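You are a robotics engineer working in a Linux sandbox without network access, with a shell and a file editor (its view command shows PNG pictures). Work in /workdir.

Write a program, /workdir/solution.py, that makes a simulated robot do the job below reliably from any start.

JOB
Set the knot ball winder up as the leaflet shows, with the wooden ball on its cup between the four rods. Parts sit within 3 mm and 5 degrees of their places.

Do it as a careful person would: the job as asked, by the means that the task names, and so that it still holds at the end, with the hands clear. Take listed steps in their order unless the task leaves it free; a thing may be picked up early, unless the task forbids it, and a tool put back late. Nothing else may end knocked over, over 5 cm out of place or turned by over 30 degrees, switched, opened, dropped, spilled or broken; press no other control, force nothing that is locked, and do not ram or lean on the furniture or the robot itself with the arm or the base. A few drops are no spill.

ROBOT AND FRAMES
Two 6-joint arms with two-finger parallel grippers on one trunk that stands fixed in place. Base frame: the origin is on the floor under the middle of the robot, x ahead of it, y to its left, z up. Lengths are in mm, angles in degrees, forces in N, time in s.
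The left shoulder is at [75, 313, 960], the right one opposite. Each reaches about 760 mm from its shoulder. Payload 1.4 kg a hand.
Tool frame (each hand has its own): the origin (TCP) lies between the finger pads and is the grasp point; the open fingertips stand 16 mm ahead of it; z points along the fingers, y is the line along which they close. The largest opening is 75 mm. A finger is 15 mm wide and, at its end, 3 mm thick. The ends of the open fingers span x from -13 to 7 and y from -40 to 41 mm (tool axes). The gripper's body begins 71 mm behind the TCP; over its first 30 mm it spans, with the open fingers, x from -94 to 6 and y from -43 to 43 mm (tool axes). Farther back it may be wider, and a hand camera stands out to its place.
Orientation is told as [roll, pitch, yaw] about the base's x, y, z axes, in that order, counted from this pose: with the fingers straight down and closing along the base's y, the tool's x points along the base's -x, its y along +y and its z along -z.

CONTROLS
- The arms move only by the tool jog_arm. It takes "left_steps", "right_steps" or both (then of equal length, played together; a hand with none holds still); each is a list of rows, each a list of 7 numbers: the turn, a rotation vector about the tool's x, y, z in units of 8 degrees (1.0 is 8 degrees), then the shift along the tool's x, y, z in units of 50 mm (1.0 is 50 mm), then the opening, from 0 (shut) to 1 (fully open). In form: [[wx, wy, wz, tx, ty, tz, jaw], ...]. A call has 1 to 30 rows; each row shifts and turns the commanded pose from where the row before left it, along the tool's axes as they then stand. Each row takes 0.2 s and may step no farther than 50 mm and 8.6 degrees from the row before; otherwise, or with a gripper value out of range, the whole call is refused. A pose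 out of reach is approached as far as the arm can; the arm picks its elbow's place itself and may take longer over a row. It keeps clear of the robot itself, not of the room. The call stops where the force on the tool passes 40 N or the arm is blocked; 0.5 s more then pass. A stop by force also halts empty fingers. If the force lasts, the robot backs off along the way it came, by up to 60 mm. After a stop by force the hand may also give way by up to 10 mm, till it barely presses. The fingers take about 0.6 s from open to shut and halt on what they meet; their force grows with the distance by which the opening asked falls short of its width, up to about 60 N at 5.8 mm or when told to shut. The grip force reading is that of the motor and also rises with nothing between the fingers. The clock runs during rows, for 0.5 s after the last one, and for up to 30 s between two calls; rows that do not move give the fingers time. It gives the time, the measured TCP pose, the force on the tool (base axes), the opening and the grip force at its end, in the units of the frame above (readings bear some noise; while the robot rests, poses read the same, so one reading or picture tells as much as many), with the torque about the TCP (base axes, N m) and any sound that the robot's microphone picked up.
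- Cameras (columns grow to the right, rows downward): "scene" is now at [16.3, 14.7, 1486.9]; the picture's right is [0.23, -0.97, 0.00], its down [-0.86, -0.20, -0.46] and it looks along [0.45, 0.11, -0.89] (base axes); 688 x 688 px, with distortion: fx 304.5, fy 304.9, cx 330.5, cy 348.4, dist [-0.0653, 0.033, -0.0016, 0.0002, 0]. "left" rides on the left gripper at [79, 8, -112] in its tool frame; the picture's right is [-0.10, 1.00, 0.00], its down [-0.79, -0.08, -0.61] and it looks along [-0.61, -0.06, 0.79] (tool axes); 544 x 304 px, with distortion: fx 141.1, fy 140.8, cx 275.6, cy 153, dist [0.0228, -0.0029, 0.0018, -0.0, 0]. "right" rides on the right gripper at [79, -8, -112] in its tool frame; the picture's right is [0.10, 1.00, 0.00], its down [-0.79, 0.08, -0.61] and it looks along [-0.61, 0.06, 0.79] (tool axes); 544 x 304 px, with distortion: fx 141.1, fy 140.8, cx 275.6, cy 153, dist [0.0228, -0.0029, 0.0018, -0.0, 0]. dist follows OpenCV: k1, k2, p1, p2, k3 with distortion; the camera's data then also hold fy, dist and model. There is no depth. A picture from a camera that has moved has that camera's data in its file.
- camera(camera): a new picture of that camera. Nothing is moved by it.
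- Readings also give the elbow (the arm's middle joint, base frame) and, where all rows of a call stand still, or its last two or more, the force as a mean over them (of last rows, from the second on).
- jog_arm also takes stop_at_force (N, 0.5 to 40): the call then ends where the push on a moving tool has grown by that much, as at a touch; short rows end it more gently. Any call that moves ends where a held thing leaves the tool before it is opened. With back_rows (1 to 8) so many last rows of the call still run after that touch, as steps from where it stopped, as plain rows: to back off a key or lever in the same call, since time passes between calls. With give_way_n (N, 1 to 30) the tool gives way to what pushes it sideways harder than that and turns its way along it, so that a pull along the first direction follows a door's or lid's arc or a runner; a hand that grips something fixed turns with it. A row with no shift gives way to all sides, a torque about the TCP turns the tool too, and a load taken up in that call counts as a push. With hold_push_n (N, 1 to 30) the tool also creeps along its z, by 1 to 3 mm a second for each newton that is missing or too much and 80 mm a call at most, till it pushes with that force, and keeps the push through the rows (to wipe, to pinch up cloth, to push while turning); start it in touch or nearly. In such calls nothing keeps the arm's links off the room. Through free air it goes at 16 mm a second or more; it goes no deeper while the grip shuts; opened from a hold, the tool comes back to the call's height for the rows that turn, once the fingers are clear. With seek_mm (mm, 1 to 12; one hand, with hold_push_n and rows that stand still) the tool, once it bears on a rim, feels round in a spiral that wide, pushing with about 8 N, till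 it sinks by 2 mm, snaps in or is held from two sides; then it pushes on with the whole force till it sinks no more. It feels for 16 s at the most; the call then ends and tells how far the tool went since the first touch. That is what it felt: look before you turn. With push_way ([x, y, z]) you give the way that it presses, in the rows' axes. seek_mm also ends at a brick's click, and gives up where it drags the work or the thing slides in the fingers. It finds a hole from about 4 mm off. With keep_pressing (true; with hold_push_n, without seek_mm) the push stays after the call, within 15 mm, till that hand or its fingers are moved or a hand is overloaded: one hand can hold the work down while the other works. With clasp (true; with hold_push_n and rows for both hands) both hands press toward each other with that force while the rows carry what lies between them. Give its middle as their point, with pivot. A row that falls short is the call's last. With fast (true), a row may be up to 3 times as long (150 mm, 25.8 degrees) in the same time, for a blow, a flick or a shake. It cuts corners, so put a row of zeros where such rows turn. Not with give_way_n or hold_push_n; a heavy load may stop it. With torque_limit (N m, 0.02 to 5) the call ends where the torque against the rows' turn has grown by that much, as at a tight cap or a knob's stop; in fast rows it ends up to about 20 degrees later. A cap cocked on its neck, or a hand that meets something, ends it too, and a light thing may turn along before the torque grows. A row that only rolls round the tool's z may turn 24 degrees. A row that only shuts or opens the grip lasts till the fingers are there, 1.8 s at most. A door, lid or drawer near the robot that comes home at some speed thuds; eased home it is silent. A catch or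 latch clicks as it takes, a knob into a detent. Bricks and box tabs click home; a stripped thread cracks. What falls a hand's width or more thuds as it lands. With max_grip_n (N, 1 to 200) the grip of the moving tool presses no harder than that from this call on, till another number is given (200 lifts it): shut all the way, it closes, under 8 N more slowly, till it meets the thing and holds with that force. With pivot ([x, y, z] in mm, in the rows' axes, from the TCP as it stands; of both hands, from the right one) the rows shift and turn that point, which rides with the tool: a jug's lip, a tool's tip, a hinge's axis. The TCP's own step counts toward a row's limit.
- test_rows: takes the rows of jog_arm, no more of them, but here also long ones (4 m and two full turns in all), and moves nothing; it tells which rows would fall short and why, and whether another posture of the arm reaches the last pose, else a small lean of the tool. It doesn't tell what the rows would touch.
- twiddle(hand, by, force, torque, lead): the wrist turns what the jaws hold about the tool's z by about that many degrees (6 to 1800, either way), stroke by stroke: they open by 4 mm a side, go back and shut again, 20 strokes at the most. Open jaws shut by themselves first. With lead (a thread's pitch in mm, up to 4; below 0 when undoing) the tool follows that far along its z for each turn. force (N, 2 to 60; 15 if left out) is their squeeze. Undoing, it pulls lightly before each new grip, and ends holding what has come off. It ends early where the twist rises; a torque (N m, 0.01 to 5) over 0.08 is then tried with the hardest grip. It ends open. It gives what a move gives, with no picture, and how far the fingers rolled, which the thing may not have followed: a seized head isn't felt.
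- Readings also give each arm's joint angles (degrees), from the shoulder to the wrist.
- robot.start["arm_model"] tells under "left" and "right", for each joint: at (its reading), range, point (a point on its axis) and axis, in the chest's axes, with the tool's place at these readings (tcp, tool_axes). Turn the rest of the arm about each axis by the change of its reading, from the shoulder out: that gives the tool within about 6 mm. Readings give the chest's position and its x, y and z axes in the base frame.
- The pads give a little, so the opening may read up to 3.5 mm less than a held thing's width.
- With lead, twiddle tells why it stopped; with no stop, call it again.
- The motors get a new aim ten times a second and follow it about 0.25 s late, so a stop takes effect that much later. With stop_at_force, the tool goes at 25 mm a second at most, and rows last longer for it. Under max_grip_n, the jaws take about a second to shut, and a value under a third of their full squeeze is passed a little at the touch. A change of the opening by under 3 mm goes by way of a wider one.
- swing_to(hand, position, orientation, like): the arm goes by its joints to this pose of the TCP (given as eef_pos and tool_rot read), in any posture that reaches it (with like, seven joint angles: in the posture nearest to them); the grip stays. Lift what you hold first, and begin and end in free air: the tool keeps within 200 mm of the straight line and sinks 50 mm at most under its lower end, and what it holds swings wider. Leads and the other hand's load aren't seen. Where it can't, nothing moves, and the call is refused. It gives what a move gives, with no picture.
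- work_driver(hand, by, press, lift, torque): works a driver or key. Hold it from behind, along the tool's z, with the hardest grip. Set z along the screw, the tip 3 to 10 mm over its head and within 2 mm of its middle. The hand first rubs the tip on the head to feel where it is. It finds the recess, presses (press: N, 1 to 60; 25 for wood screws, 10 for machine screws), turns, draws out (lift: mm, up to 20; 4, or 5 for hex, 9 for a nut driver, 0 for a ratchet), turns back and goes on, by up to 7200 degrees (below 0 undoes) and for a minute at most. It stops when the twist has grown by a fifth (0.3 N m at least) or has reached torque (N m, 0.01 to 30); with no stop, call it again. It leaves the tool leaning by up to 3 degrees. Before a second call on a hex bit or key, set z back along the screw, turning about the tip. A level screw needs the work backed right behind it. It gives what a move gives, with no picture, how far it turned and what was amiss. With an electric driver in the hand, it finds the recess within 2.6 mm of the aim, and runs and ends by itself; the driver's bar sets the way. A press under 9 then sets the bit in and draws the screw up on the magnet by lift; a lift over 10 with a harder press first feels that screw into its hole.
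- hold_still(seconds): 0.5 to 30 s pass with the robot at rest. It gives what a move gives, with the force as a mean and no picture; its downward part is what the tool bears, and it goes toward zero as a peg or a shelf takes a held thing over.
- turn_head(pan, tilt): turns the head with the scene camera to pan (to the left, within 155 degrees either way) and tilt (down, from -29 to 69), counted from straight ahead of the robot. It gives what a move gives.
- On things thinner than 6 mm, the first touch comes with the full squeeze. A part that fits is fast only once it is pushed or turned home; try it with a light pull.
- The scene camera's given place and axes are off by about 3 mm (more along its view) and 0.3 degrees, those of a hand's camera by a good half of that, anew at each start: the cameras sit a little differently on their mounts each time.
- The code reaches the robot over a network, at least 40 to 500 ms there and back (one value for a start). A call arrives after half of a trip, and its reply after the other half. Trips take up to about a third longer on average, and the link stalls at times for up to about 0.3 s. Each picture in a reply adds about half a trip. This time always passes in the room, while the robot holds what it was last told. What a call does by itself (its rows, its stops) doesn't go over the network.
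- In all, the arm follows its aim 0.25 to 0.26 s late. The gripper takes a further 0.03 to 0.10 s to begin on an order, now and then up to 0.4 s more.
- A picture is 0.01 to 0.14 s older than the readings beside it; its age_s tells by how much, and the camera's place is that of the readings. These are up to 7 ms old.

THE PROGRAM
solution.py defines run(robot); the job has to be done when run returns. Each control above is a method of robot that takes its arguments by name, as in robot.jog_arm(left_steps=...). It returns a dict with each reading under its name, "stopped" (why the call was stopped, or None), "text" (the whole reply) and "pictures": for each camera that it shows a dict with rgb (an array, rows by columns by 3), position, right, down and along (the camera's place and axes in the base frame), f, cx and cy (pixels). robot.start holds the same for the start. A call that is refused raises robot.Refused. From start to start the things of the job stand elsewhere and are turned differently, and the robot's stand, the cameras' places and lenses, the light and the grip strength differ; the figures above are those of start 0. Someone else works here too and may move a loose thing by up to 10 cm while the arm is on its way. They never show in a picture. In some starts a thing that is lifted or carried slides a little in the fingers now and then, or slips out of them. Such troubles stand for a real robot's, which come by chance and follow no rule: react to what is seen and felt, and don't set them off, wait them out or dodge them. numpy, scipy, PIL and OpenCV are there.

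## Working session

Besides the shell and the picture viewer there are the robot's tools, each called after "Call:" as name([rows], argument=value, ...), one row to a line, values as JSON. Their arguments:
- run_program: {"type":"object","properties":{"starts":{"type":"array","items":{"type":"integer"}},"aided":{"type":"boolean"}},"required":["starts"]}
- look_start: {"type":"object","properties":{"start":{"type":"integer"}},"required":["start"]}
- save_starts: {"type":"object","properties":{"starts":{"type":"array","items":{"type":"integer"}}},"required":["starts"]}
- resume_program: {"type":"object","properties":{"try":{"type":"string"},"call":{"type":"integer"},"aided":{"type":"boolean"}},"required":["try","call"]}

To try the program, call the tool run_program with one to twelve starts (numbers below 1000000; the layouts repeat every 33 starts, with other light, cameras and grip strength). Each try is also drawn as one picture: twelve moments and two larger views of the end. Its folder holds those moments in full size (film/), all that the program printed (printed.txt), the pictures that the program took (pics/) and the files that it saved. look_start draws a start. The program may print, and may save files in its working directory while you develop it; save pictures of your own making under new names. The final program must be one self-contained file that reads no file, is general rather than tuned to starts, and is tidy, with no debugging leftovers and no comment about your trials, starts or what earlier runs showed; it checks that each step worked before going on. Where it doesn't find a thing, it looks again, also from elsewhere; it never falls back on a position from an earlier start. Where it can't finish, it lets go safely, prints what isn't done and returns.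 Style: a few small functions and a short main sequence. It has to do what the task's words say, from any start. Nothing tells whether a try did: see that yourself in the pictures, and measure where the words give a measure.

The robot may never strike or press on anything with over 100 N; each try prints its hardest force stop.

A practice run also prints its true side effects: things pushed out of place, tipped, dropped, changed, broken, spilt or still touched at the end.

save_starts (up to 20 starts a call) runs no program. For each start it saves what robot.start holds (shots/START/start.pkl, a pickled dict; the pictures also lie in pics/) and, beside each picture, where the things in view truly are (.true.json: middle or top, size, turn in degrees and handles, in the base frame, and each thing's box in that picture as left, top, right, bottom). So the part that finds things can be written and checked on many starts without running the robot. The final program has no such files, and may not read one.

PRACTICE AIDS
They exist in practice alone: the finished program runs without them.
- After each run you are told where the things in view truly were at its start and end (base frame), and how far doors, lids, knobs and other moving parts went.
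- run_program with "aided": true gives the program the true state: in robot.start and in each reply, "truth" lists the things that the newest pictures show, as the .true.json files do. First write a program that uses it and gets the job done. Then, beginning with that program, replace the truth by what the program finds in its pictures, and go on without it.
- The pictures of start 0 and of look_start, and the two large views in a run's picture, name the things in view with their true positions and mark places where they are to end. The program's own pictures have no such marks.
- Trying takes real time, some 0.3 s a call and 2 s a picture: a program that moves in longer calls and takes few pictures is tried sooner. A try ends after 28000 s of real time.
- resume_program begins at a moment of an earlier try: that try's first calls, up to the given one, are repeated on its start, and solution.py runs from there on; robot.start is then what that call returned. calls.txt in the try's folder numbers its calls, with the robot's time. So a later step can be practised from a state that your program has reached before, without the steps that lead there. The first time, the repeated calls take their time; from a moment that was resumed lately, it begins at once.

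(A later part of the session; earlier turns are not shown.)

View /tmp/a.png

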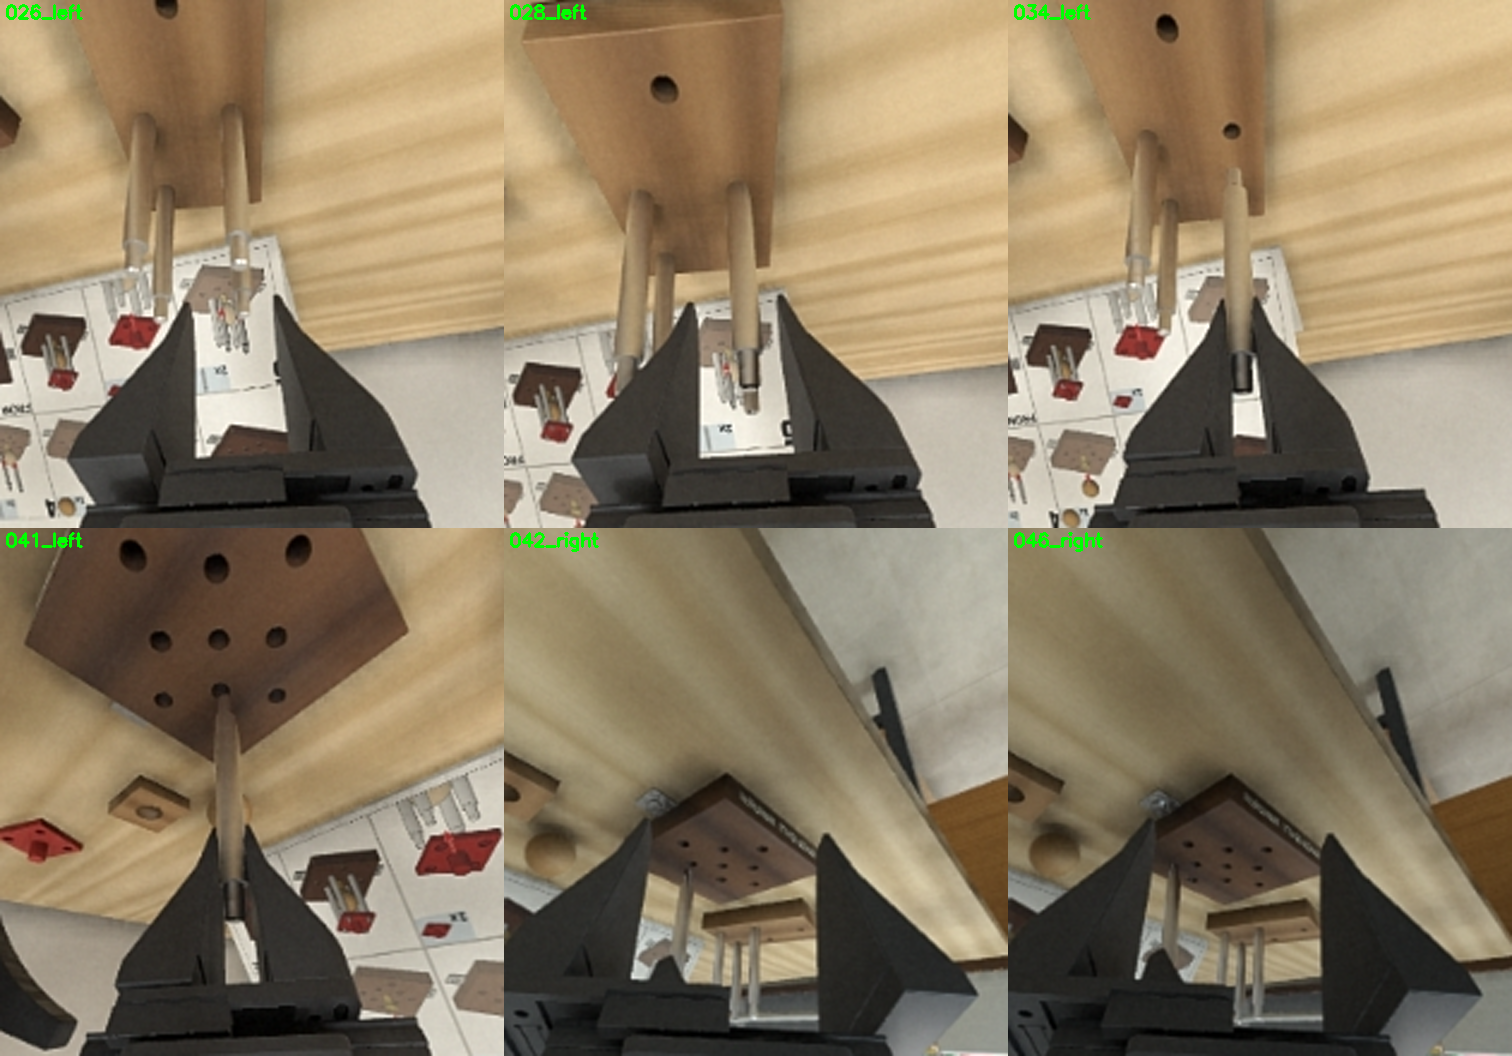

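View /tmp/b.png

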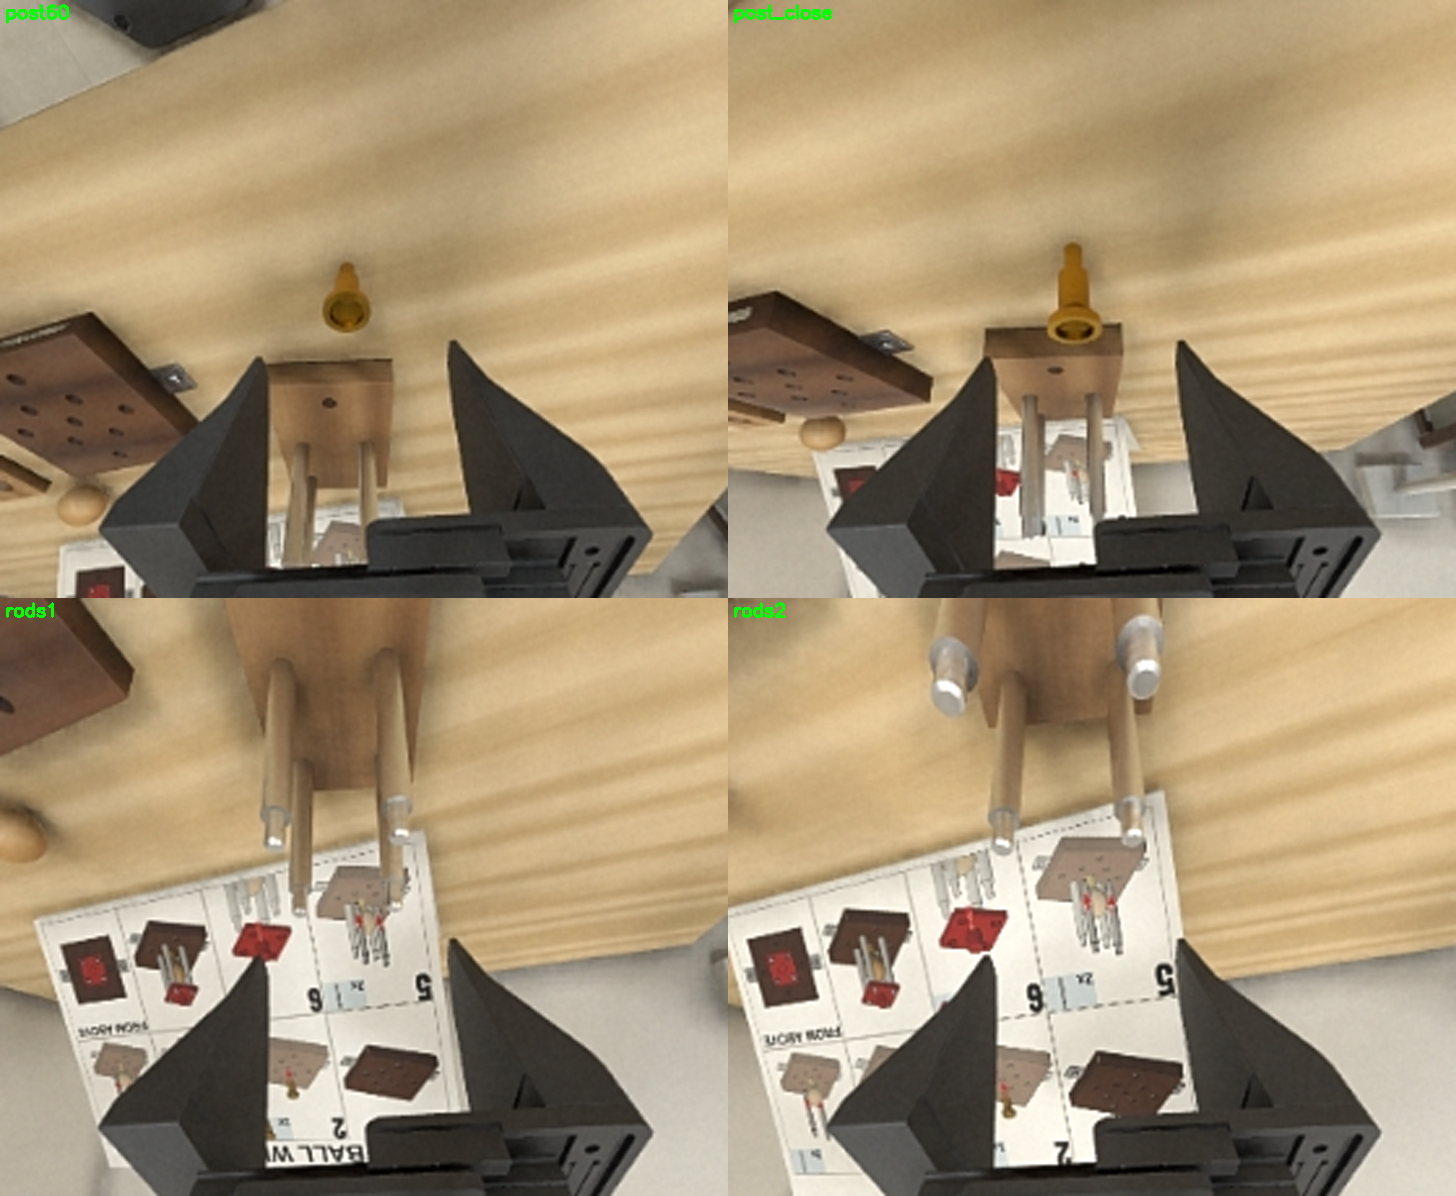

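```bash
cd /workdir; ls; cat dev/core.py
```

```text
dev
pics
runs
shots
solution.py
start0
import cv2
import numpy as np
from scipy.ndimage import gaussian_filter1d
from scipy.spatial.transform import Rotation

UP = np.array([0.0, 0.0, 1.0])
TABLE_Z = 740.0
BASE_TOP = TABLE_Z + 22
FINGERS_DOWN = np.diag([-1.0, 1.0, -1.0])
JOINTS = [0, 1, 3, 4, 5, 6]
DEAD_BAND = np.array([0.22, 0.95, 0.55, 0.6, 0.48, 0.42])
SAG = np.array([0.0, 0.0, 0.2, -0.1, 0.0, 0.0])


class Trouble(Exception):
    """A step could not be done."""


def unit(v):
    return v / np.maximum(np.linalg.norm(v, axis=-1, keepdims=True), 1e-9)


def turn(degrees):
    return cv2.Rodrigues(np.radians(np.asarray(degrees, float)))[0]


def turn_of(R):
    return Rotation.from_matrix(R).as_rotvec(degrees=True)


def pose(p=(0, 0, 0), R=np.eye(3)):
    T = np.eye(4)
    T[:3, :3], T[:3, 3] = R, p
    return T


def moved(T, step):
    """T shifted (mm) and turned about its own origin (degrees), in base axes."""
    step = np.r_[step, 0, 0, 0]
    return pose(T[:3, 3] + step[:3], turn(step[3:6]) @ T[:3, :3])


def step_to(A, B):
    return np.r_[B[:3, 3] - A[:3, 3], turn_of(B[:3, :3] @ A[:3, :3].T)]


def place(T, points):
    return np.asarray(points, float) @ T[:3, :3].T + T[:3, 3]


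def leaning(heading, tilt):
    return turn([0, 0, heading]) @ turn([0, -tilt, 0]) @ FINGERS_DOWN


class View:
    def __init__(self, picture):
        self.rgb = picture["rgb"].astype(np.float32)
        self.K = np.array([[picture["f"], 0, picture["cx"]],
                           [0, picture.get("fy", picture["f"]), picture["cy"]], [0, 0, 1.0]])
        self.dist = np.array(picture.get("dist", np.zeros(5)), float)
        axes = np.array([picture["right"], picture["down"], picture["along"]]).T
        self.T = pose(picture["position"], Rotation.from_matrix(axes).as_matrix())
        self.hidden = np.zeros(self.rgb.shape[:2], np.uint8)

    @property
    def eye(self):
        return self.T[:3, 3]

    def pixels(self, points):
        c = (points - self.eye) @ self.T[:3, :3]
        depth = np.maximum(c[..., 2], 0.3 * np.hypot(c[..., 0], c[..., 1]) + 1e-6)
        x, y = c[..., 0] / depth, c[..., 1] / depth
        r = x * x + y * y
        k1, k2, p1, p2, k3 = self.dist
        g = 1 + r * (k1 + r * (k2 + r * k3))
        u = x * g + 2 * p1 * x * y + p2 * (r + 2 * x * x)
        v = y * g + 2 * p2 * x * y + p1 * (r + 2 * y * y)
        return np.stack([u, v], -1) * np.diag(self.K)[:2] + self.K[:2, 2]

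    def rays(self, uv):
        n = cv2.undistortPoints(np.asarray(uv, float).reshape(-1, 1, 2), self.K, self.dist)[:, 0]
        return unit(np.c_[n, np.ones(len(n))] @ self.T[:3, :3].T)

    def on_level(self, uv, z):
        rays = self.rays(uv)
        return self.eye + rays * ((z - self.eye[2]) / rays[:, 2:])

    def channel(self, weights):
        return np.log(self.rgb + 12) @ np.float32(weights)


def sample(image, uv, outside=0.0):
    flat = np.float32(uv).reshape(-1, uv.shape[-2], 2)
    values = cv2.remap(image, flat, None, cv2.INTER_LINEAR, borderValue=(outside,) * 4)
    return values.reshape(uv.shape[:-1] + image.shape[2:])


# Outlines: rows of point (3), tangent (3), outward direction (3), sign of the contrast (1).
def ring(centre, radius, count, sign, axis=UP):
    a = unit(np.cross(axis, [0.6, 0.8, 0.01]))
    angles = np.arange(count)[:, None] * 2 * np.pi / count
    out = np.cos(angles) * a + np.sin(angles) * np.cross(axis, a)
    return np.c_[centre + radius * out, np.cross(axis, out), out, np.full(count, sign)]


def edge(a, b, out, count, sign):
    a, b = np.asarray(a, float), np.asarray(b, float)
    along = (np.arange(count)[:, None] + 0.5) / count
    return np.c_[a + along * (b - a), np.tile(np.r_[unit(b - a), out, sign], (count, 1))]


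def slab(eye, half_x, half_y, top, height, count, sign):
    """Outline of a flat box as seen from eye."""
    parts = []
    for out in np.array([[1.0, 0, 0], [0, 1, 0], [-1, 0, 0], [0, -1, 0]]):
        middle, side = out * [half_x, half_y, 0] + top * UP, np.cross(UP, out) * [half_x, half_y, 0]
        if (eye - middle) @ out > 0:
            parts.append(edge(middle - side, middle + side, out, count // 2, 0))
        else:
            parts.append(edge(middle - side, middle + side, out, count, sign))
    return np.vstack(parts)


INNER = np.array([[18.0, -18, 0], [18, 18, 0], [-18, -18, 0], [-18, 18, 0]])
OUTER = np.array([[42.0, 0, 0], [-42, 0, 0], [0, 42, 0], [0, -42, 0]])


def base_outline(eye):
    holes = [ring(c, 4.45, 10, 1) for c in [np.zeros(3), *INNER, *OUTER]]
    return np.vstack(holes + [slab(eye, 60, 60, 0, 22, 22, 1)])


GREY = (1 / 3, 1 / 3, 1 / 3)


def traced(view, outline, T):
    """Pixels, picture normals, signs and pixel shift per step of the visible outline at T."""
    rows = outline(place(np.linalg.inv(T), view.eye))
    points = place(T, rows[:, :3])
    uv = view.pixels(points)
    slope = np.stack([(view.pixels(points + 0.01 * e) - uv) / 0.01 for e in np.eye(3)], -1)
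    tangent, out = (np.einsum("nij,nj->ni", slope, rows[:, k:k + 3] @ T[:3, :3].T) for k in (3, 6))
    normal = unit(tangent)[:, ::-1] * [1, -1]
    normal *= np.sign(np.sum(normal * out, 1))[:, None]
    shift = np.concatenate([slope, np.radians(np.cross((points - T[:3, 3])[:, None], slope))], -1)
    seen = sample(view.hidden, uv, 255) == 0
    return uv[seen], normal[seen], rows[seen, 9], shift[seen]


def signed(slope, sign):
    return np.where(sign == 0, np.abs(slope), slope * sign)


class Fit:
    def __init__(self, T, cov, score, share, count):
        self.T, self.cov, self.score, self.share, self.count = T, cov, score, share, count


def snap(view, image, outline, T, prior, cov, contrast):
    """Pulls the outline from T onto the nearest edges, held by the prior."""
    stiffness = np.linalg.inv(cov)
    for reach in (3.0, 2.0, 1.5, 1.5):
        uv, normal, sign, shift = traced(view, outline, T)
        if len(uv) < 6:
            return Fit(prior, cov, -1e9, 0.0, 0)
        offsets = np.arange(-reach - 1.5, reach + 1.6, 0.5)
        profile = sample(image, uv[:, None] + normal[:, None] * offsets[:, None])
        slope = signed(2 * gaussian_filter1d(profile, 1.1, axis=1, order=1), sign[:, None])
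        peak = np.argmax(slope[:, 3:-3], 1) + 3
        a, b, c = (slope[np.arange(len(uv)), peak + k] for k in (-1, 0, 1))
        gap = offsets[peak] + 0.5 * np.clip(0.5 * (a - c) / np.minimum(a - 2 * b + c, -1e-9), -1, 1)
        trust = np.tanh(np.maximum(b, 0) / contrast) ** 2 * (b >= np.maximum(a, c))
        J, away, step = np.einsum("ni,nij->nj", normal, shift), step_to(prior, T), np.zeros(6)
        for width in (reach / 2, reach / 3, reach / 4, reach / 4):
            weight = trust / (1 + ((gap - J @ step) / width) ** 2) ** 2
            info = J.T * (weight / 0.5 ** 2)
            step = np.linalg.solve(info @ J + stiffness, info @ gap - stiffness @ away)
        T = moved(T, step)
    good = np.sum(trust * np.exp(-0.5 * ((gap - J @ step) / 0.6) ** 2))
    away = step_to(prior, T)
    return Fit(T, np.linalg.inv(info @ J + stiffness), good - 0.25 * away @ stiffness @ away,
               good / len(uv), len(uv))


def fit(view, weights, outline, prior, cov, contrast=0.05, draws=3000):
    """The pose near the prior at which the outline lies best on the picture's edges."""
    image = view.channel(weights)
    uv, normal, sign, shift = traced(view, outline, prior)
    if len(uv) < 6:
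        return Fit(prior, cov, -1e9, 0.0, 0)
    soft = cv2.GaussianBlur(image, (0, 0), 1.4)
    gradient = np.dstack(np.gradient(soft)[::-1]) * (view.hidden == 0)[..., None]
    normals = np.random.default_rng(0).standard_normal((draws, 6))
    steps = normals @ np.linalg.cholesky(cov).T
    slope = np.sum(sample(gradient, uv + np.einsum("nij,dj->dni", shift, steps)) * normal, -1)
    score = np.tanh(signed(slope, sign) / contrast).sum(1) - 0.25 * (normals ** 2).sum(1)
    starts = [prior] + [moved(prior, steps[i]) for i in np.argsort(-score)[:6]]
    best = max((snap(view, image, outline, T, prior, cov, contrast) for T in starts), key=lambda f: f.score)
    return snap(view, image, outline, best.T, prior, cov, contrast)


def spread(*sigmas):
    return np.diag(np.square(np.array(sigmas, float)))


ERROR_SIGMA = np.array([0.8, 1, 1, 3, 3, 2.5, 9, 6, 4, 1.5, 1.5, 2] + [1.3] * 3 + [0.3] * 3)


class Arm:
    def __init__(self, robot, hand):
        self.robot, self.hand = robot, hand
        model, start = robot.start["arm_model"][hand], robot.start
        chest = pose(start["chest position"], np.array(start["chest axes"]).T)
        self.zero, self.limits = np.array(model["at"])[JOINTS], np.array(model["range"])[JOINTS]
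        self.points = place(chest, model["point"])[JOINTS]
        self.axes = unit(np.array(model["axis"])[JOINTS] @ chest[:3, :3].T)
        self.tool = chest @ pose(model["tcp"], Rotation.from_matrix(np.array(model["tool_axes"]).T).as_matrix())
        self.error, self.error_cov = np.zeros(18), np.diag(ERROR_SIGMA ** 2)
        self.q = self.zero
        self.take(start)
        self.command, self.opening = self.read, 75.0

    def forward(self, q):
        T, joints = np.eye(4), []
        for point, axis, angle in zip(self.points, self.axes, q - self.zero):
            joints.append((place(T, point), T[:3, :3] @ axis))
            R = turn(axis * angle)
            T = T @ pose(point - R @ point, R)
        T = T @ self.tool
        points, axes = np.array(joints).transpose(1, 0, 2)
        return T, np.c_[np.radians(np.cross(axes, T[:3, 3] - points)), axes].T

    def inverse(self, T, q):
        scale = np.array([1, 1, 1, 4, 4, 4.0])
        for _ in range(40):
            now, J = self.forward(q)
            miss, J = step_to(now, T) * scale, J * scale[:, None]
            if np.linalg.norm(miss) < 0.01:
                break
            dq = np.linalg.solve(J.T @ J + 0.02 * np.eye(6), J.T @ miss)
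            q = np.clip(q + dq * min(1, 20 / np.abs(dq).max()), *self.limits.T)
        return q, np.linalg.norm(miss)

    def true_pose(self, q, error=None):
        e = self.error if error is None else error
        return moved(self.forward(q + e[:6])[0] @ pose(e[9:12]), e[12:] + np.r_[e[6:9], 0, 0, 0])

    def joints_for(self, T, q):
        e = self.error
        q, miss = self.inverse(moved(T, -e[12:] - np.r_[e[6:9], 0, 0, 0]) @ pose(-e[9:12]), q + e[:6])
        q = q - e[:6]
        if miss > 0.5 or q[2] < 12 or np.any(np.abs(q - self.limits.mean(1)) > np.ptp(self.limits, axis=1) / 2 - 2):
            return None
        return q

    @property
    def T(self):
        return self.true_pose(self.q)

    def take(self, reply):
        hand, before = self.hand, self.q
        R = Rotation.from_euler("xyz", reply[hand + "_tool_rot"], degrees=True).as_matrix() @ FINGERS_DOWN
        self.read = pose(reply[hand + "_eef_pos"], R)
        self.q = self.inverse(self.read, np.array(reply[hand + "_joint angles"])[JOINTS])[0]
        self.width, self.force = reply[hand + "_width"], np.array(reply[hand + "_contact_force"])
        self.reply = reply
        keep = np.r_[np.ones(12), np.full(6, np.exp(-0.1 - np.linalg.norm(self.q - before) / 15))]
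        self.error = self.error * keep
        self.error_cov = self.error_cov * np.outer(keep, keep) + np.diag((1 - keep ** 2) * ERROR_SIGMA ** 2)

    def rows_through(self, poses):
        rows = []
        for T in poses:
            step = np.linalg.inv(self.command) @ T
            rows.append([*map(float, turn_of(step[:3, :3]) / 8), *map(float, step[:3, 3] / 50), self.opening / 75])
            self.command = T
        return rows

    def jog(self, poses, **options):
        for first in range(0, len(poses), 30):
            reply = self.robot.jog_arm(**{self.hand + "_steps": self.rows_through(poses[first:first + 30])}, **options)
            self.take(reply)
            if reply["stopped"] or "out of reach" in reply["text"] or "measured one" in reply["text"]:
                self.command = self.read
                return False
        return True

    def path(self, targets, pace):
        path, T = [self.q], self.T
        for target in targets:
            step = step_to(T, target)
            count = int(max(np.linalg.norm(step[:3]) / pace, np.linalg.norm(step[3:]) / 5)) + 1
            for k in range(1, count + 1):
                path.append(self.joints_for(moved(T, step * k / count), path[-1]))
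                if path[-1] is None:
                    raise Trouble(f"the {self.hand} arm can't reach {np.round(target[:3, 3])}")
            T = target

    def move(self, *targets, pace=25.0, **options):
        """Straight lines through the true poses; each joint is led by its friction."""
        path = self.path(targets, pace)
        lead, aims = np.zeros(6), []
        for q, dq in zip(path[1:], np.diff(path, axis=0)):
            lead = np.clip(lead + 6 * dq, -DEAD_BAND, DEAD_BAND)
            aims.append(q + lead - SAG)
        aims.append(path[-1] - SAG + 0.5 * lead)
        return self.jog([self.forward(q)[0] for q in aims], **options)

    def swing(self, T):
        angles = Rotation.from_matrix(T[:3, :3] @ FINGERS_DOWN).as_euler("xyz", degrees=True)
        self.take(self.robot.swing_to(hand=self.hand, position=T[:3, 3].tolist(), orientation=angles.tolist()))
        self.command = T

    def park(self):
        self.swing(pose([250, self.points[0, 1], 1040], leaning(0, 30)))

    def grip(self, opening, **options):
        self.opening = float(opening)
        self.jog([self.command], **options)

    def heading(self, p):
        x, y = (p - self.points[0])[:2]
        return np.degrees(np.arctan2(y, x))

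    def look(self):
        view = View(self.robot.camera(camera=self.hand)["pictures"][self.hand])
        view.mount = np.linalg.inv(self.read) @ view.T
        view.T = self.T @ view.mount
        return view

    def calibrate(self, view, base):
        """Corrects the arm's error from where the base shows in the picture."""
        seen_from = np.linalg.inv(self.T) @ base
        H = np.array([step_to(base, self.true_pose(self.q, self.error + 0.01 * e) @ seen_from) / -0.01
                      for e in np.eye(18)]).T
        cov = H @ self.error_cov @ H.T
        found = fit(view, GREY, base_outline, base, cov, 0.08, 12000 if np.trace(cov) > 100 else 1000)
        if found.share > 0.35 and found.count > 40:
            gain = self.error_cov @ H.T @ np.linalg.inv(cov)
            seen_from = np.linalg.inv(self.T) @ found.T
            for _ in range(3):
                self.error = self.error + gain @ step_to(base, self.T @ seen_from)
            self.error_cov = self.error_cov - gain @ (cov - found.cov) @ gain.T
            view.T = self.T @ view.mount
        return found
```

```bash
cd /workdir; cat dev/harness.py dev/exp1.py dev/ov.py dev/show.py; cat /tmp/t.py
```

```text
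import pickle,sys,contextlib,traceback,numpy as np,cv2,time
np.set_printoptions(precision=1,suppress=True,linewidth=200)
STD=('t:','left_','right_','chest','head','left joints','right joints','taken','stops so far')
class Rec:
    """records calls; hides nothing"""
    def __init__(s,robot):
        s._r=robot;s.start=robot.start;s.Refused=robot.Refused;s.log=[('start',{},slim(robot.start))];s.n=0;s.truth=robot.start.get('truth')
    def __getattr__(s,name):
        def call(**kw):
            s.n+=1
            try: r=getattr(s._r,name)(**kw)
            except s.Refused as e:
                s.log.append((name,kw,('refused',str(e))));print(f'  #{s.n} REFUSED',name,e);raise
            s.log.append((name,kw,slim(r)))
            for c,p in r.get('pictures',{}).items(): cv2.imwrite(f'p{s.n:03d}_{c}.png',p['rgb'][...,::-1])
            if r.get('truth') is not None:s.truth=r['truth']
            x=[l for l in r['text'].split('\n') if not l.startswith(STD)]
            if x:print(f'  #{s.n} {name}:',' | '.join(x)[:600])
            return r
        return call
def slim(r):
    r=dict(r);r['pictures']={c:{k:v for k,v in p.items() if k!='rgb'} for c,p in r.get('pictures',{}).items()};return r
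def launch(fn,robot):
    R=Rec(robot);t=time.time();c=time.process_time()
    with open('out.txt','w',buffering=1) as f, contextlib.redirect_stdout(f):
        try: fn(R)
        except Exception: traceback.print_exc(file=f);err=traceback.format_exc()[-150:]
        else: err=''
    pickle.dump(R.log,open('log.pkl','wb'));print(f'real {time.time()-t:.0f}s cpu {time.process_time()-c:.0f}s',err)
class End(BaseException):pass
class Replay:
    """plays a logged try back, for offline work on the perception"""
    class Refused(Exception):pass
    def __init__(s,d):
        s.d=d;s.log=pickle.load(open(d+'/log.pkl','rb'));s.n=0;s.start=s.full(0);s.truth=s.start.get('truth')
    def full(s,i):
        r=dict(s.log[i][2]);r['pictures']={c:dict(p,rgb=cv2.imread(f'{s.d}/p{i:03d}_{c}.png' if i else f'{s.d}/pics/000_{c}.png')[...,::-1].copy()) for c,p in r['pictures'].items()};return r
    def __getattr__(s,name):
        def call(**kw):
            s.n+=1
            if s.n>=len(s.log) or s.log[s.n][0]!=name: raise End(f'diverged at {s.n}: {name}')
            if isinstance(s.log[s.n][2],tuple): raise s.Refused(s.log[s.n][2][1])
            r=s.full(s.n)
            if r.get('truth') is not None:s.truth=r['truth']
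            return r
        return call
def truth(robot,name): return [t for t in robot.truth if t['name']==name]
from core import *
from harness import truth
def settle(a,T,tol=1.5,n=6,point=(0,0,0)):
    for i in range(n):
        e=place(T,point)-place(a.T,point)
        if np.linalg.norm(e*[1,1,.6])<tol:break
        a.move(T)
    print(f'  #{a.robot.n} settle {i}',place(T,point)-place(a.T,point),step_to(a.T,T)[3:])
def main(robot):
    L,R=Arm(robot,'left'),Arm(robot,'right');R.park();L.park()
    robot.turn_head(pan=0,tilt=58);robot.camera(camera='scene')
    rest=truth(robot,'ball rest')[0]['centre'];b=np.array([rest[0]-55,rest[1]+150,762.]);base=pose(b)
    rods=[np.array(t['centre']) for t in truth(robot,'winding rod')]
    def cal(a):
        v=a.look();T0=a.T;f=a.calibrate(v,base);print(f'  #{robot.n} cal {a.hand} {f.share:.2f} {f.count}',step_to(T0,a.T));return v
    for a in(R,L):
        h=a.heading(b);u=turn([0,0,h])[:,0]
        for d,z,t,dh in((0,150,25,0),(20,130,35,20),(20,130,20,-20)):
            a.move(pose(b+u*d+UP*z,leaning(h+dh,t)));cal(a)
        if a is R:
            a.move(pose(b-u*120+UP*150,leaning(h,25)),pose(b-u*130+UP*70,leaning(h,25)));cal(a)
        print(a.error)
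    rods.sort(key=lambda p:np.linalg.norm((p-L.points[0])[:2]))
    for rod,hole in zip(rods,INNER):
        h=L.heading(rod);g=pose([rod[0],rod[1],838],leaning(h,30))
        L.opening=36
        L.move(moved(g,[0,0,80]));L.look();settle(L,moved(g,[0,0,55]),2.5);L.look()
        L.move(g,pace=15);settle(L,g);L.look()
        L.grip(0);print('  width',L.width,L.reply['left_grasp_force'],L.force)
        held=np.linalg.inv(L.T)@pose([rod[0],rod[1],747])
        L.look();L.move(moved(L.T,[0,0,25]),pace=8);L.move(moved(L.T,[0,0,30]));L.look()
        print('  width',L.width,L.force,'pred',(L.T@held)[:3,3]+(L.T@held)[:3,2]*58,[(t['centre'],t['tilt']) for t in truth(robot,'winding rod') if t['centre'][2]>810])
        tgt=pose(b+hole,turn([0,0,L.heading(b+hole)-h]))@np.linalg.inv(held)
        L.move(moved(L.T,[0,0,70]),moved(tgt,[0,0,120]),moved(tgt,[0,0,25]));cal(L);cal(R)
        print('  pred',(L.T@held)[:3,3]+(L.T@held)[:3,2]*58,[(t['centre'],t['tilt']) for t in truth(robot,'winding rod') if t['centre'][2]>810])
        settle(L,moved(tgt,[0,0,6]),point=held[:3,3]);cal(L);cal(R)
        print('  tip',place(L.T,held[:3,3])-b-hole)
        r=robot.jog_arm(left_steps=[[0,0,0,0,0,0,0]]*10,hold_push_n=8,seek_mm=5,push_way=(L.read[:3,:3].T@-UP).tolist());L.take(r)
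        print('  tip',place(L.T,held[:3,3])-b-hole,L.force)
        L.command=L.read
        cal(L);cal(R)
        L.grip(30);L.move(moved(L.T,[0,0,60]),pace=15);cal(L)
        print('  rods',[(np.array(t['centre'])-b,t['tilt']) for t in truth(robot,'winding rod') if abs(t['centre'][1]-b[1])<80])
import sys;sys.path.insert(0,'/workdir/dev')
from core import *
import json,pickle
def pic(f):
    P=json.load(open(f[:-4]+'.json'));P['rgb']=cv2.imread(f)[...,::-1].copy();return View(P)
def draw(v,items,box=None,sc=5):
    U=[traced(v,o,T)[0] for o,T in items]
    if box is None:
        a=np.vstack(U);box=[int(max(0,a[:,0].min()-12)),int(max(0,a[:,1].min()-12)),int(a[:,0].max()+12),int(a[:,1].max()+12)]
    im=cv2.resize(v.rgb[box[1]:box[3],box[0]:box[2],::-1].astype('u1'),None,fx=sc,fy=sc,interpolation=cv2.INTER_CUBIC)
    for uv,c in zip(U,[(0,255,0),(255,0,255),(255,255,0)]*9):
        for p in (uv-box[:2]+.5)*sc-.5: cv2.circle(im,(int(p[0]*8),int(p[1]*8)),9,c,-1,cv2.LINE_AA,3)
    return im
def sheet(T,cols,out='/tmp/a.png'):
    h=max(t.shape[0] for t in T);w=max(t.shape[1] for t in T)
    T=[cv2.copyMakeBorder(t,0,h-t.shape[0],0,w-t.shape[1],0) for t in T]
    while len(T)%cols:T.append(T[0]*0)
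    cv2.imwrite(out,np.vstack([np.hstack(T[i:i+cols]) for i in range(0,len(T),cols)]))
import sys,pickle,cv2,numpy as np
# show.py out scale cols crop(x0,y0,x1,y1|-) files...
out,sc,cols,crop=sys.argv[1],float(sys.argv[2]),int(sys.argv[3]),sys.argv[4]
T=[]
for f in sys.argv[5:]:
    im=pickle.load(open(f,'rb'))['pic']['rgb'][...,::-1] if f.endswith('pkl') else cv2.imread(f)
    if crop!='-':
        x0,y0,x1,y1=map(int,crop.split(','));im=im[y0:y1,x0:x1]
    im=cv2.resize(np.ascontiguousarray(im),None,fx=sc,fy=sc,interpolation=cv2.INTER_CUBIC)
    cv2.putText(im,f.split('/')[-1][:-4],(5,18),0,.6,(0,255,0),2);T.append(im)
h=max(t.shape[0] for t in T);w=max(t.shape[1] for t in T)
T=[cv2.copyMakeBorder(t,0,h-t.shape[0],0,w-t.shape[1],0) for t in T]
while len(T)%cols:T.append(T[0]*0)
cv2.imwrite(out,np.vstack([np.hstack(T[i:i+cols]) for i in range(0,len(T),cols)]))
from ov import *
np.set_printoptions(precision=2,suppress=True)
def sides(eye,r,z0,z1,n,sign,c=np.zeros(3)):
    d=(eye-c)*[1,1,0];u=unit(d);s=np.cross(UP,u);k=r/np.linalg.norm(d);P=[]
    for sg in(1,-1):
        o=u*k+sg*s*np.sqrt(1-k*k);P.append(edge(c+r*o+z0*UP,c+r*o+z1*UP,o,n,sign))
    return np.vstack(P)
def arc(eye,r,z,n,sign,near=1,c=np.zeros(3)):
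    u=unit((eye-c)*[1,1,0])*near;a=np.linspace(-1.1,1.1,n)[:,None];o=np.cos(a)*u+np.sin(a)*np.cross(UP,u)
    return np.c_[c+z*UP+r*o,np.cross(UP,o),o,np.full(n,sign)]
def rod(eye,c=np.zeros(3),low=True):
    P=[sides(eye,6,16,103,14,0,c),arc(eye,6,15,5,0,1,c),arc(eye,6,104,5,0,1,c),sides(eye,4,105,115,3,0,c),arc(eye,4,115,4,0,1,c),arc(eye,3,116,4,0,-1,c)]
    if low:P+=[sides(eye,4,1,10,4,0,c),arc(eye,4,1,5,0,1,c)]
    return np.vstack(P)
SL=np.array([[0,24,-15],[0,-24,-15],[48,24,-15],[48,-24,-15.]])
def block(eye): return np.vstack([slab(eye,66,42,0,22,20,1),ring([-42,0,0],4.45,10,1)]+[rod(eye,c,False) for c in SL])
B=pose([476,175,762],turn([0,0,-15]));T=[]
for f in('runs/011_start7/pics/028_left.png','runs/006_start7/rods1.pkl','runs/006_start7/rods2.pkl'):
    v=pic(f) if f.endswith('png') else View(pickle.load(open(f,'rb'))['pic'])
    F=fit(v,GREY,block,B,spread(6,6,4,1.5,1.5,3),.04);print(F.share,step_to(B,F.T))
    T.append(draw(v,[(block,F.T)],[200,0,350,190],4.5))
sheet(T,3)
v=View(pickle.load(open('runs/006_start7/post_close.pkl','rb'))['pic']);a=cv2.resize(v.rgb[85:140,245:300,::-1],None,fx=10,fy=10,interpolation=2)
v=View(pickle.load(open('runs/006_start7/post60.pkl','rb'))['pic']);b=cv2.resize(v.rgb[85:140,245:300,::-1],None,fx=10,fy=10,interpolation=2)
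cv2.imwrite('/tmp/b.png',np.clip(np.hstack([a,b]),0,255).astype('u1'))
```

```bash
cd /workdir; rm -f /tmp/a.png /tmp/b.png; python3 /tmp/t.py; ls runs runs/011_start7 runs/011_start7/pics | head -120
```

```text
0.5410815011665171 [ 4.09  1.76 -0.79  1.2  -1.59 -1.82]
0.5864696071345706 [ 7.45  1.56 -0.36  1.32 -1.78 -2.14]
0.5759749408299546 [ 8.71  4.7  -2.38  1.12 -1.66 -1.88]
runs:
003_start7
004_start7
005_start7
006_start7
007_start0
007_start1
007_start10
007_start11
007_start12
007_start2
007_start3
007_start4
007_start5
007_start6
007_start8
007_start9
008_start5
008_start7
008_start8
009_start7
009_start8
010_start7
010_start8
011_start7

runs/011_start7:
calls.txt
film
film.png
log.pkl
out.txt
pics
printed.txt
solution.py

runs/011_start7/pics:
000_left.json
000_left.png
000_right.json
000_right.png
000_scene.json
000_scene.png
004_scene.json
004_scene.png
006_right.json
006_right.png
009_right.json
009_right.png
011_right.json
011_right.png
014_right.json
014_right.png
016_left.json
016_left.png
019_left.json
019_left.png
021_left.json
021_left.png
024_left.json
024_left.png
026_left.json
026_left.png
028_left.json
028_left.png
030_left.json
030_left.png
034_left.json
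034_left.png
037_left.json
037_left.png
038_right.json
038_right.png
041_left.json
041_left.png
042_right.json
042_right.png
045_left.json
045_left.png
046_right.json
046_right.png
049_left.json
049_left.png
052_left.json
052_left.png
060_left.json
060_left.png
```

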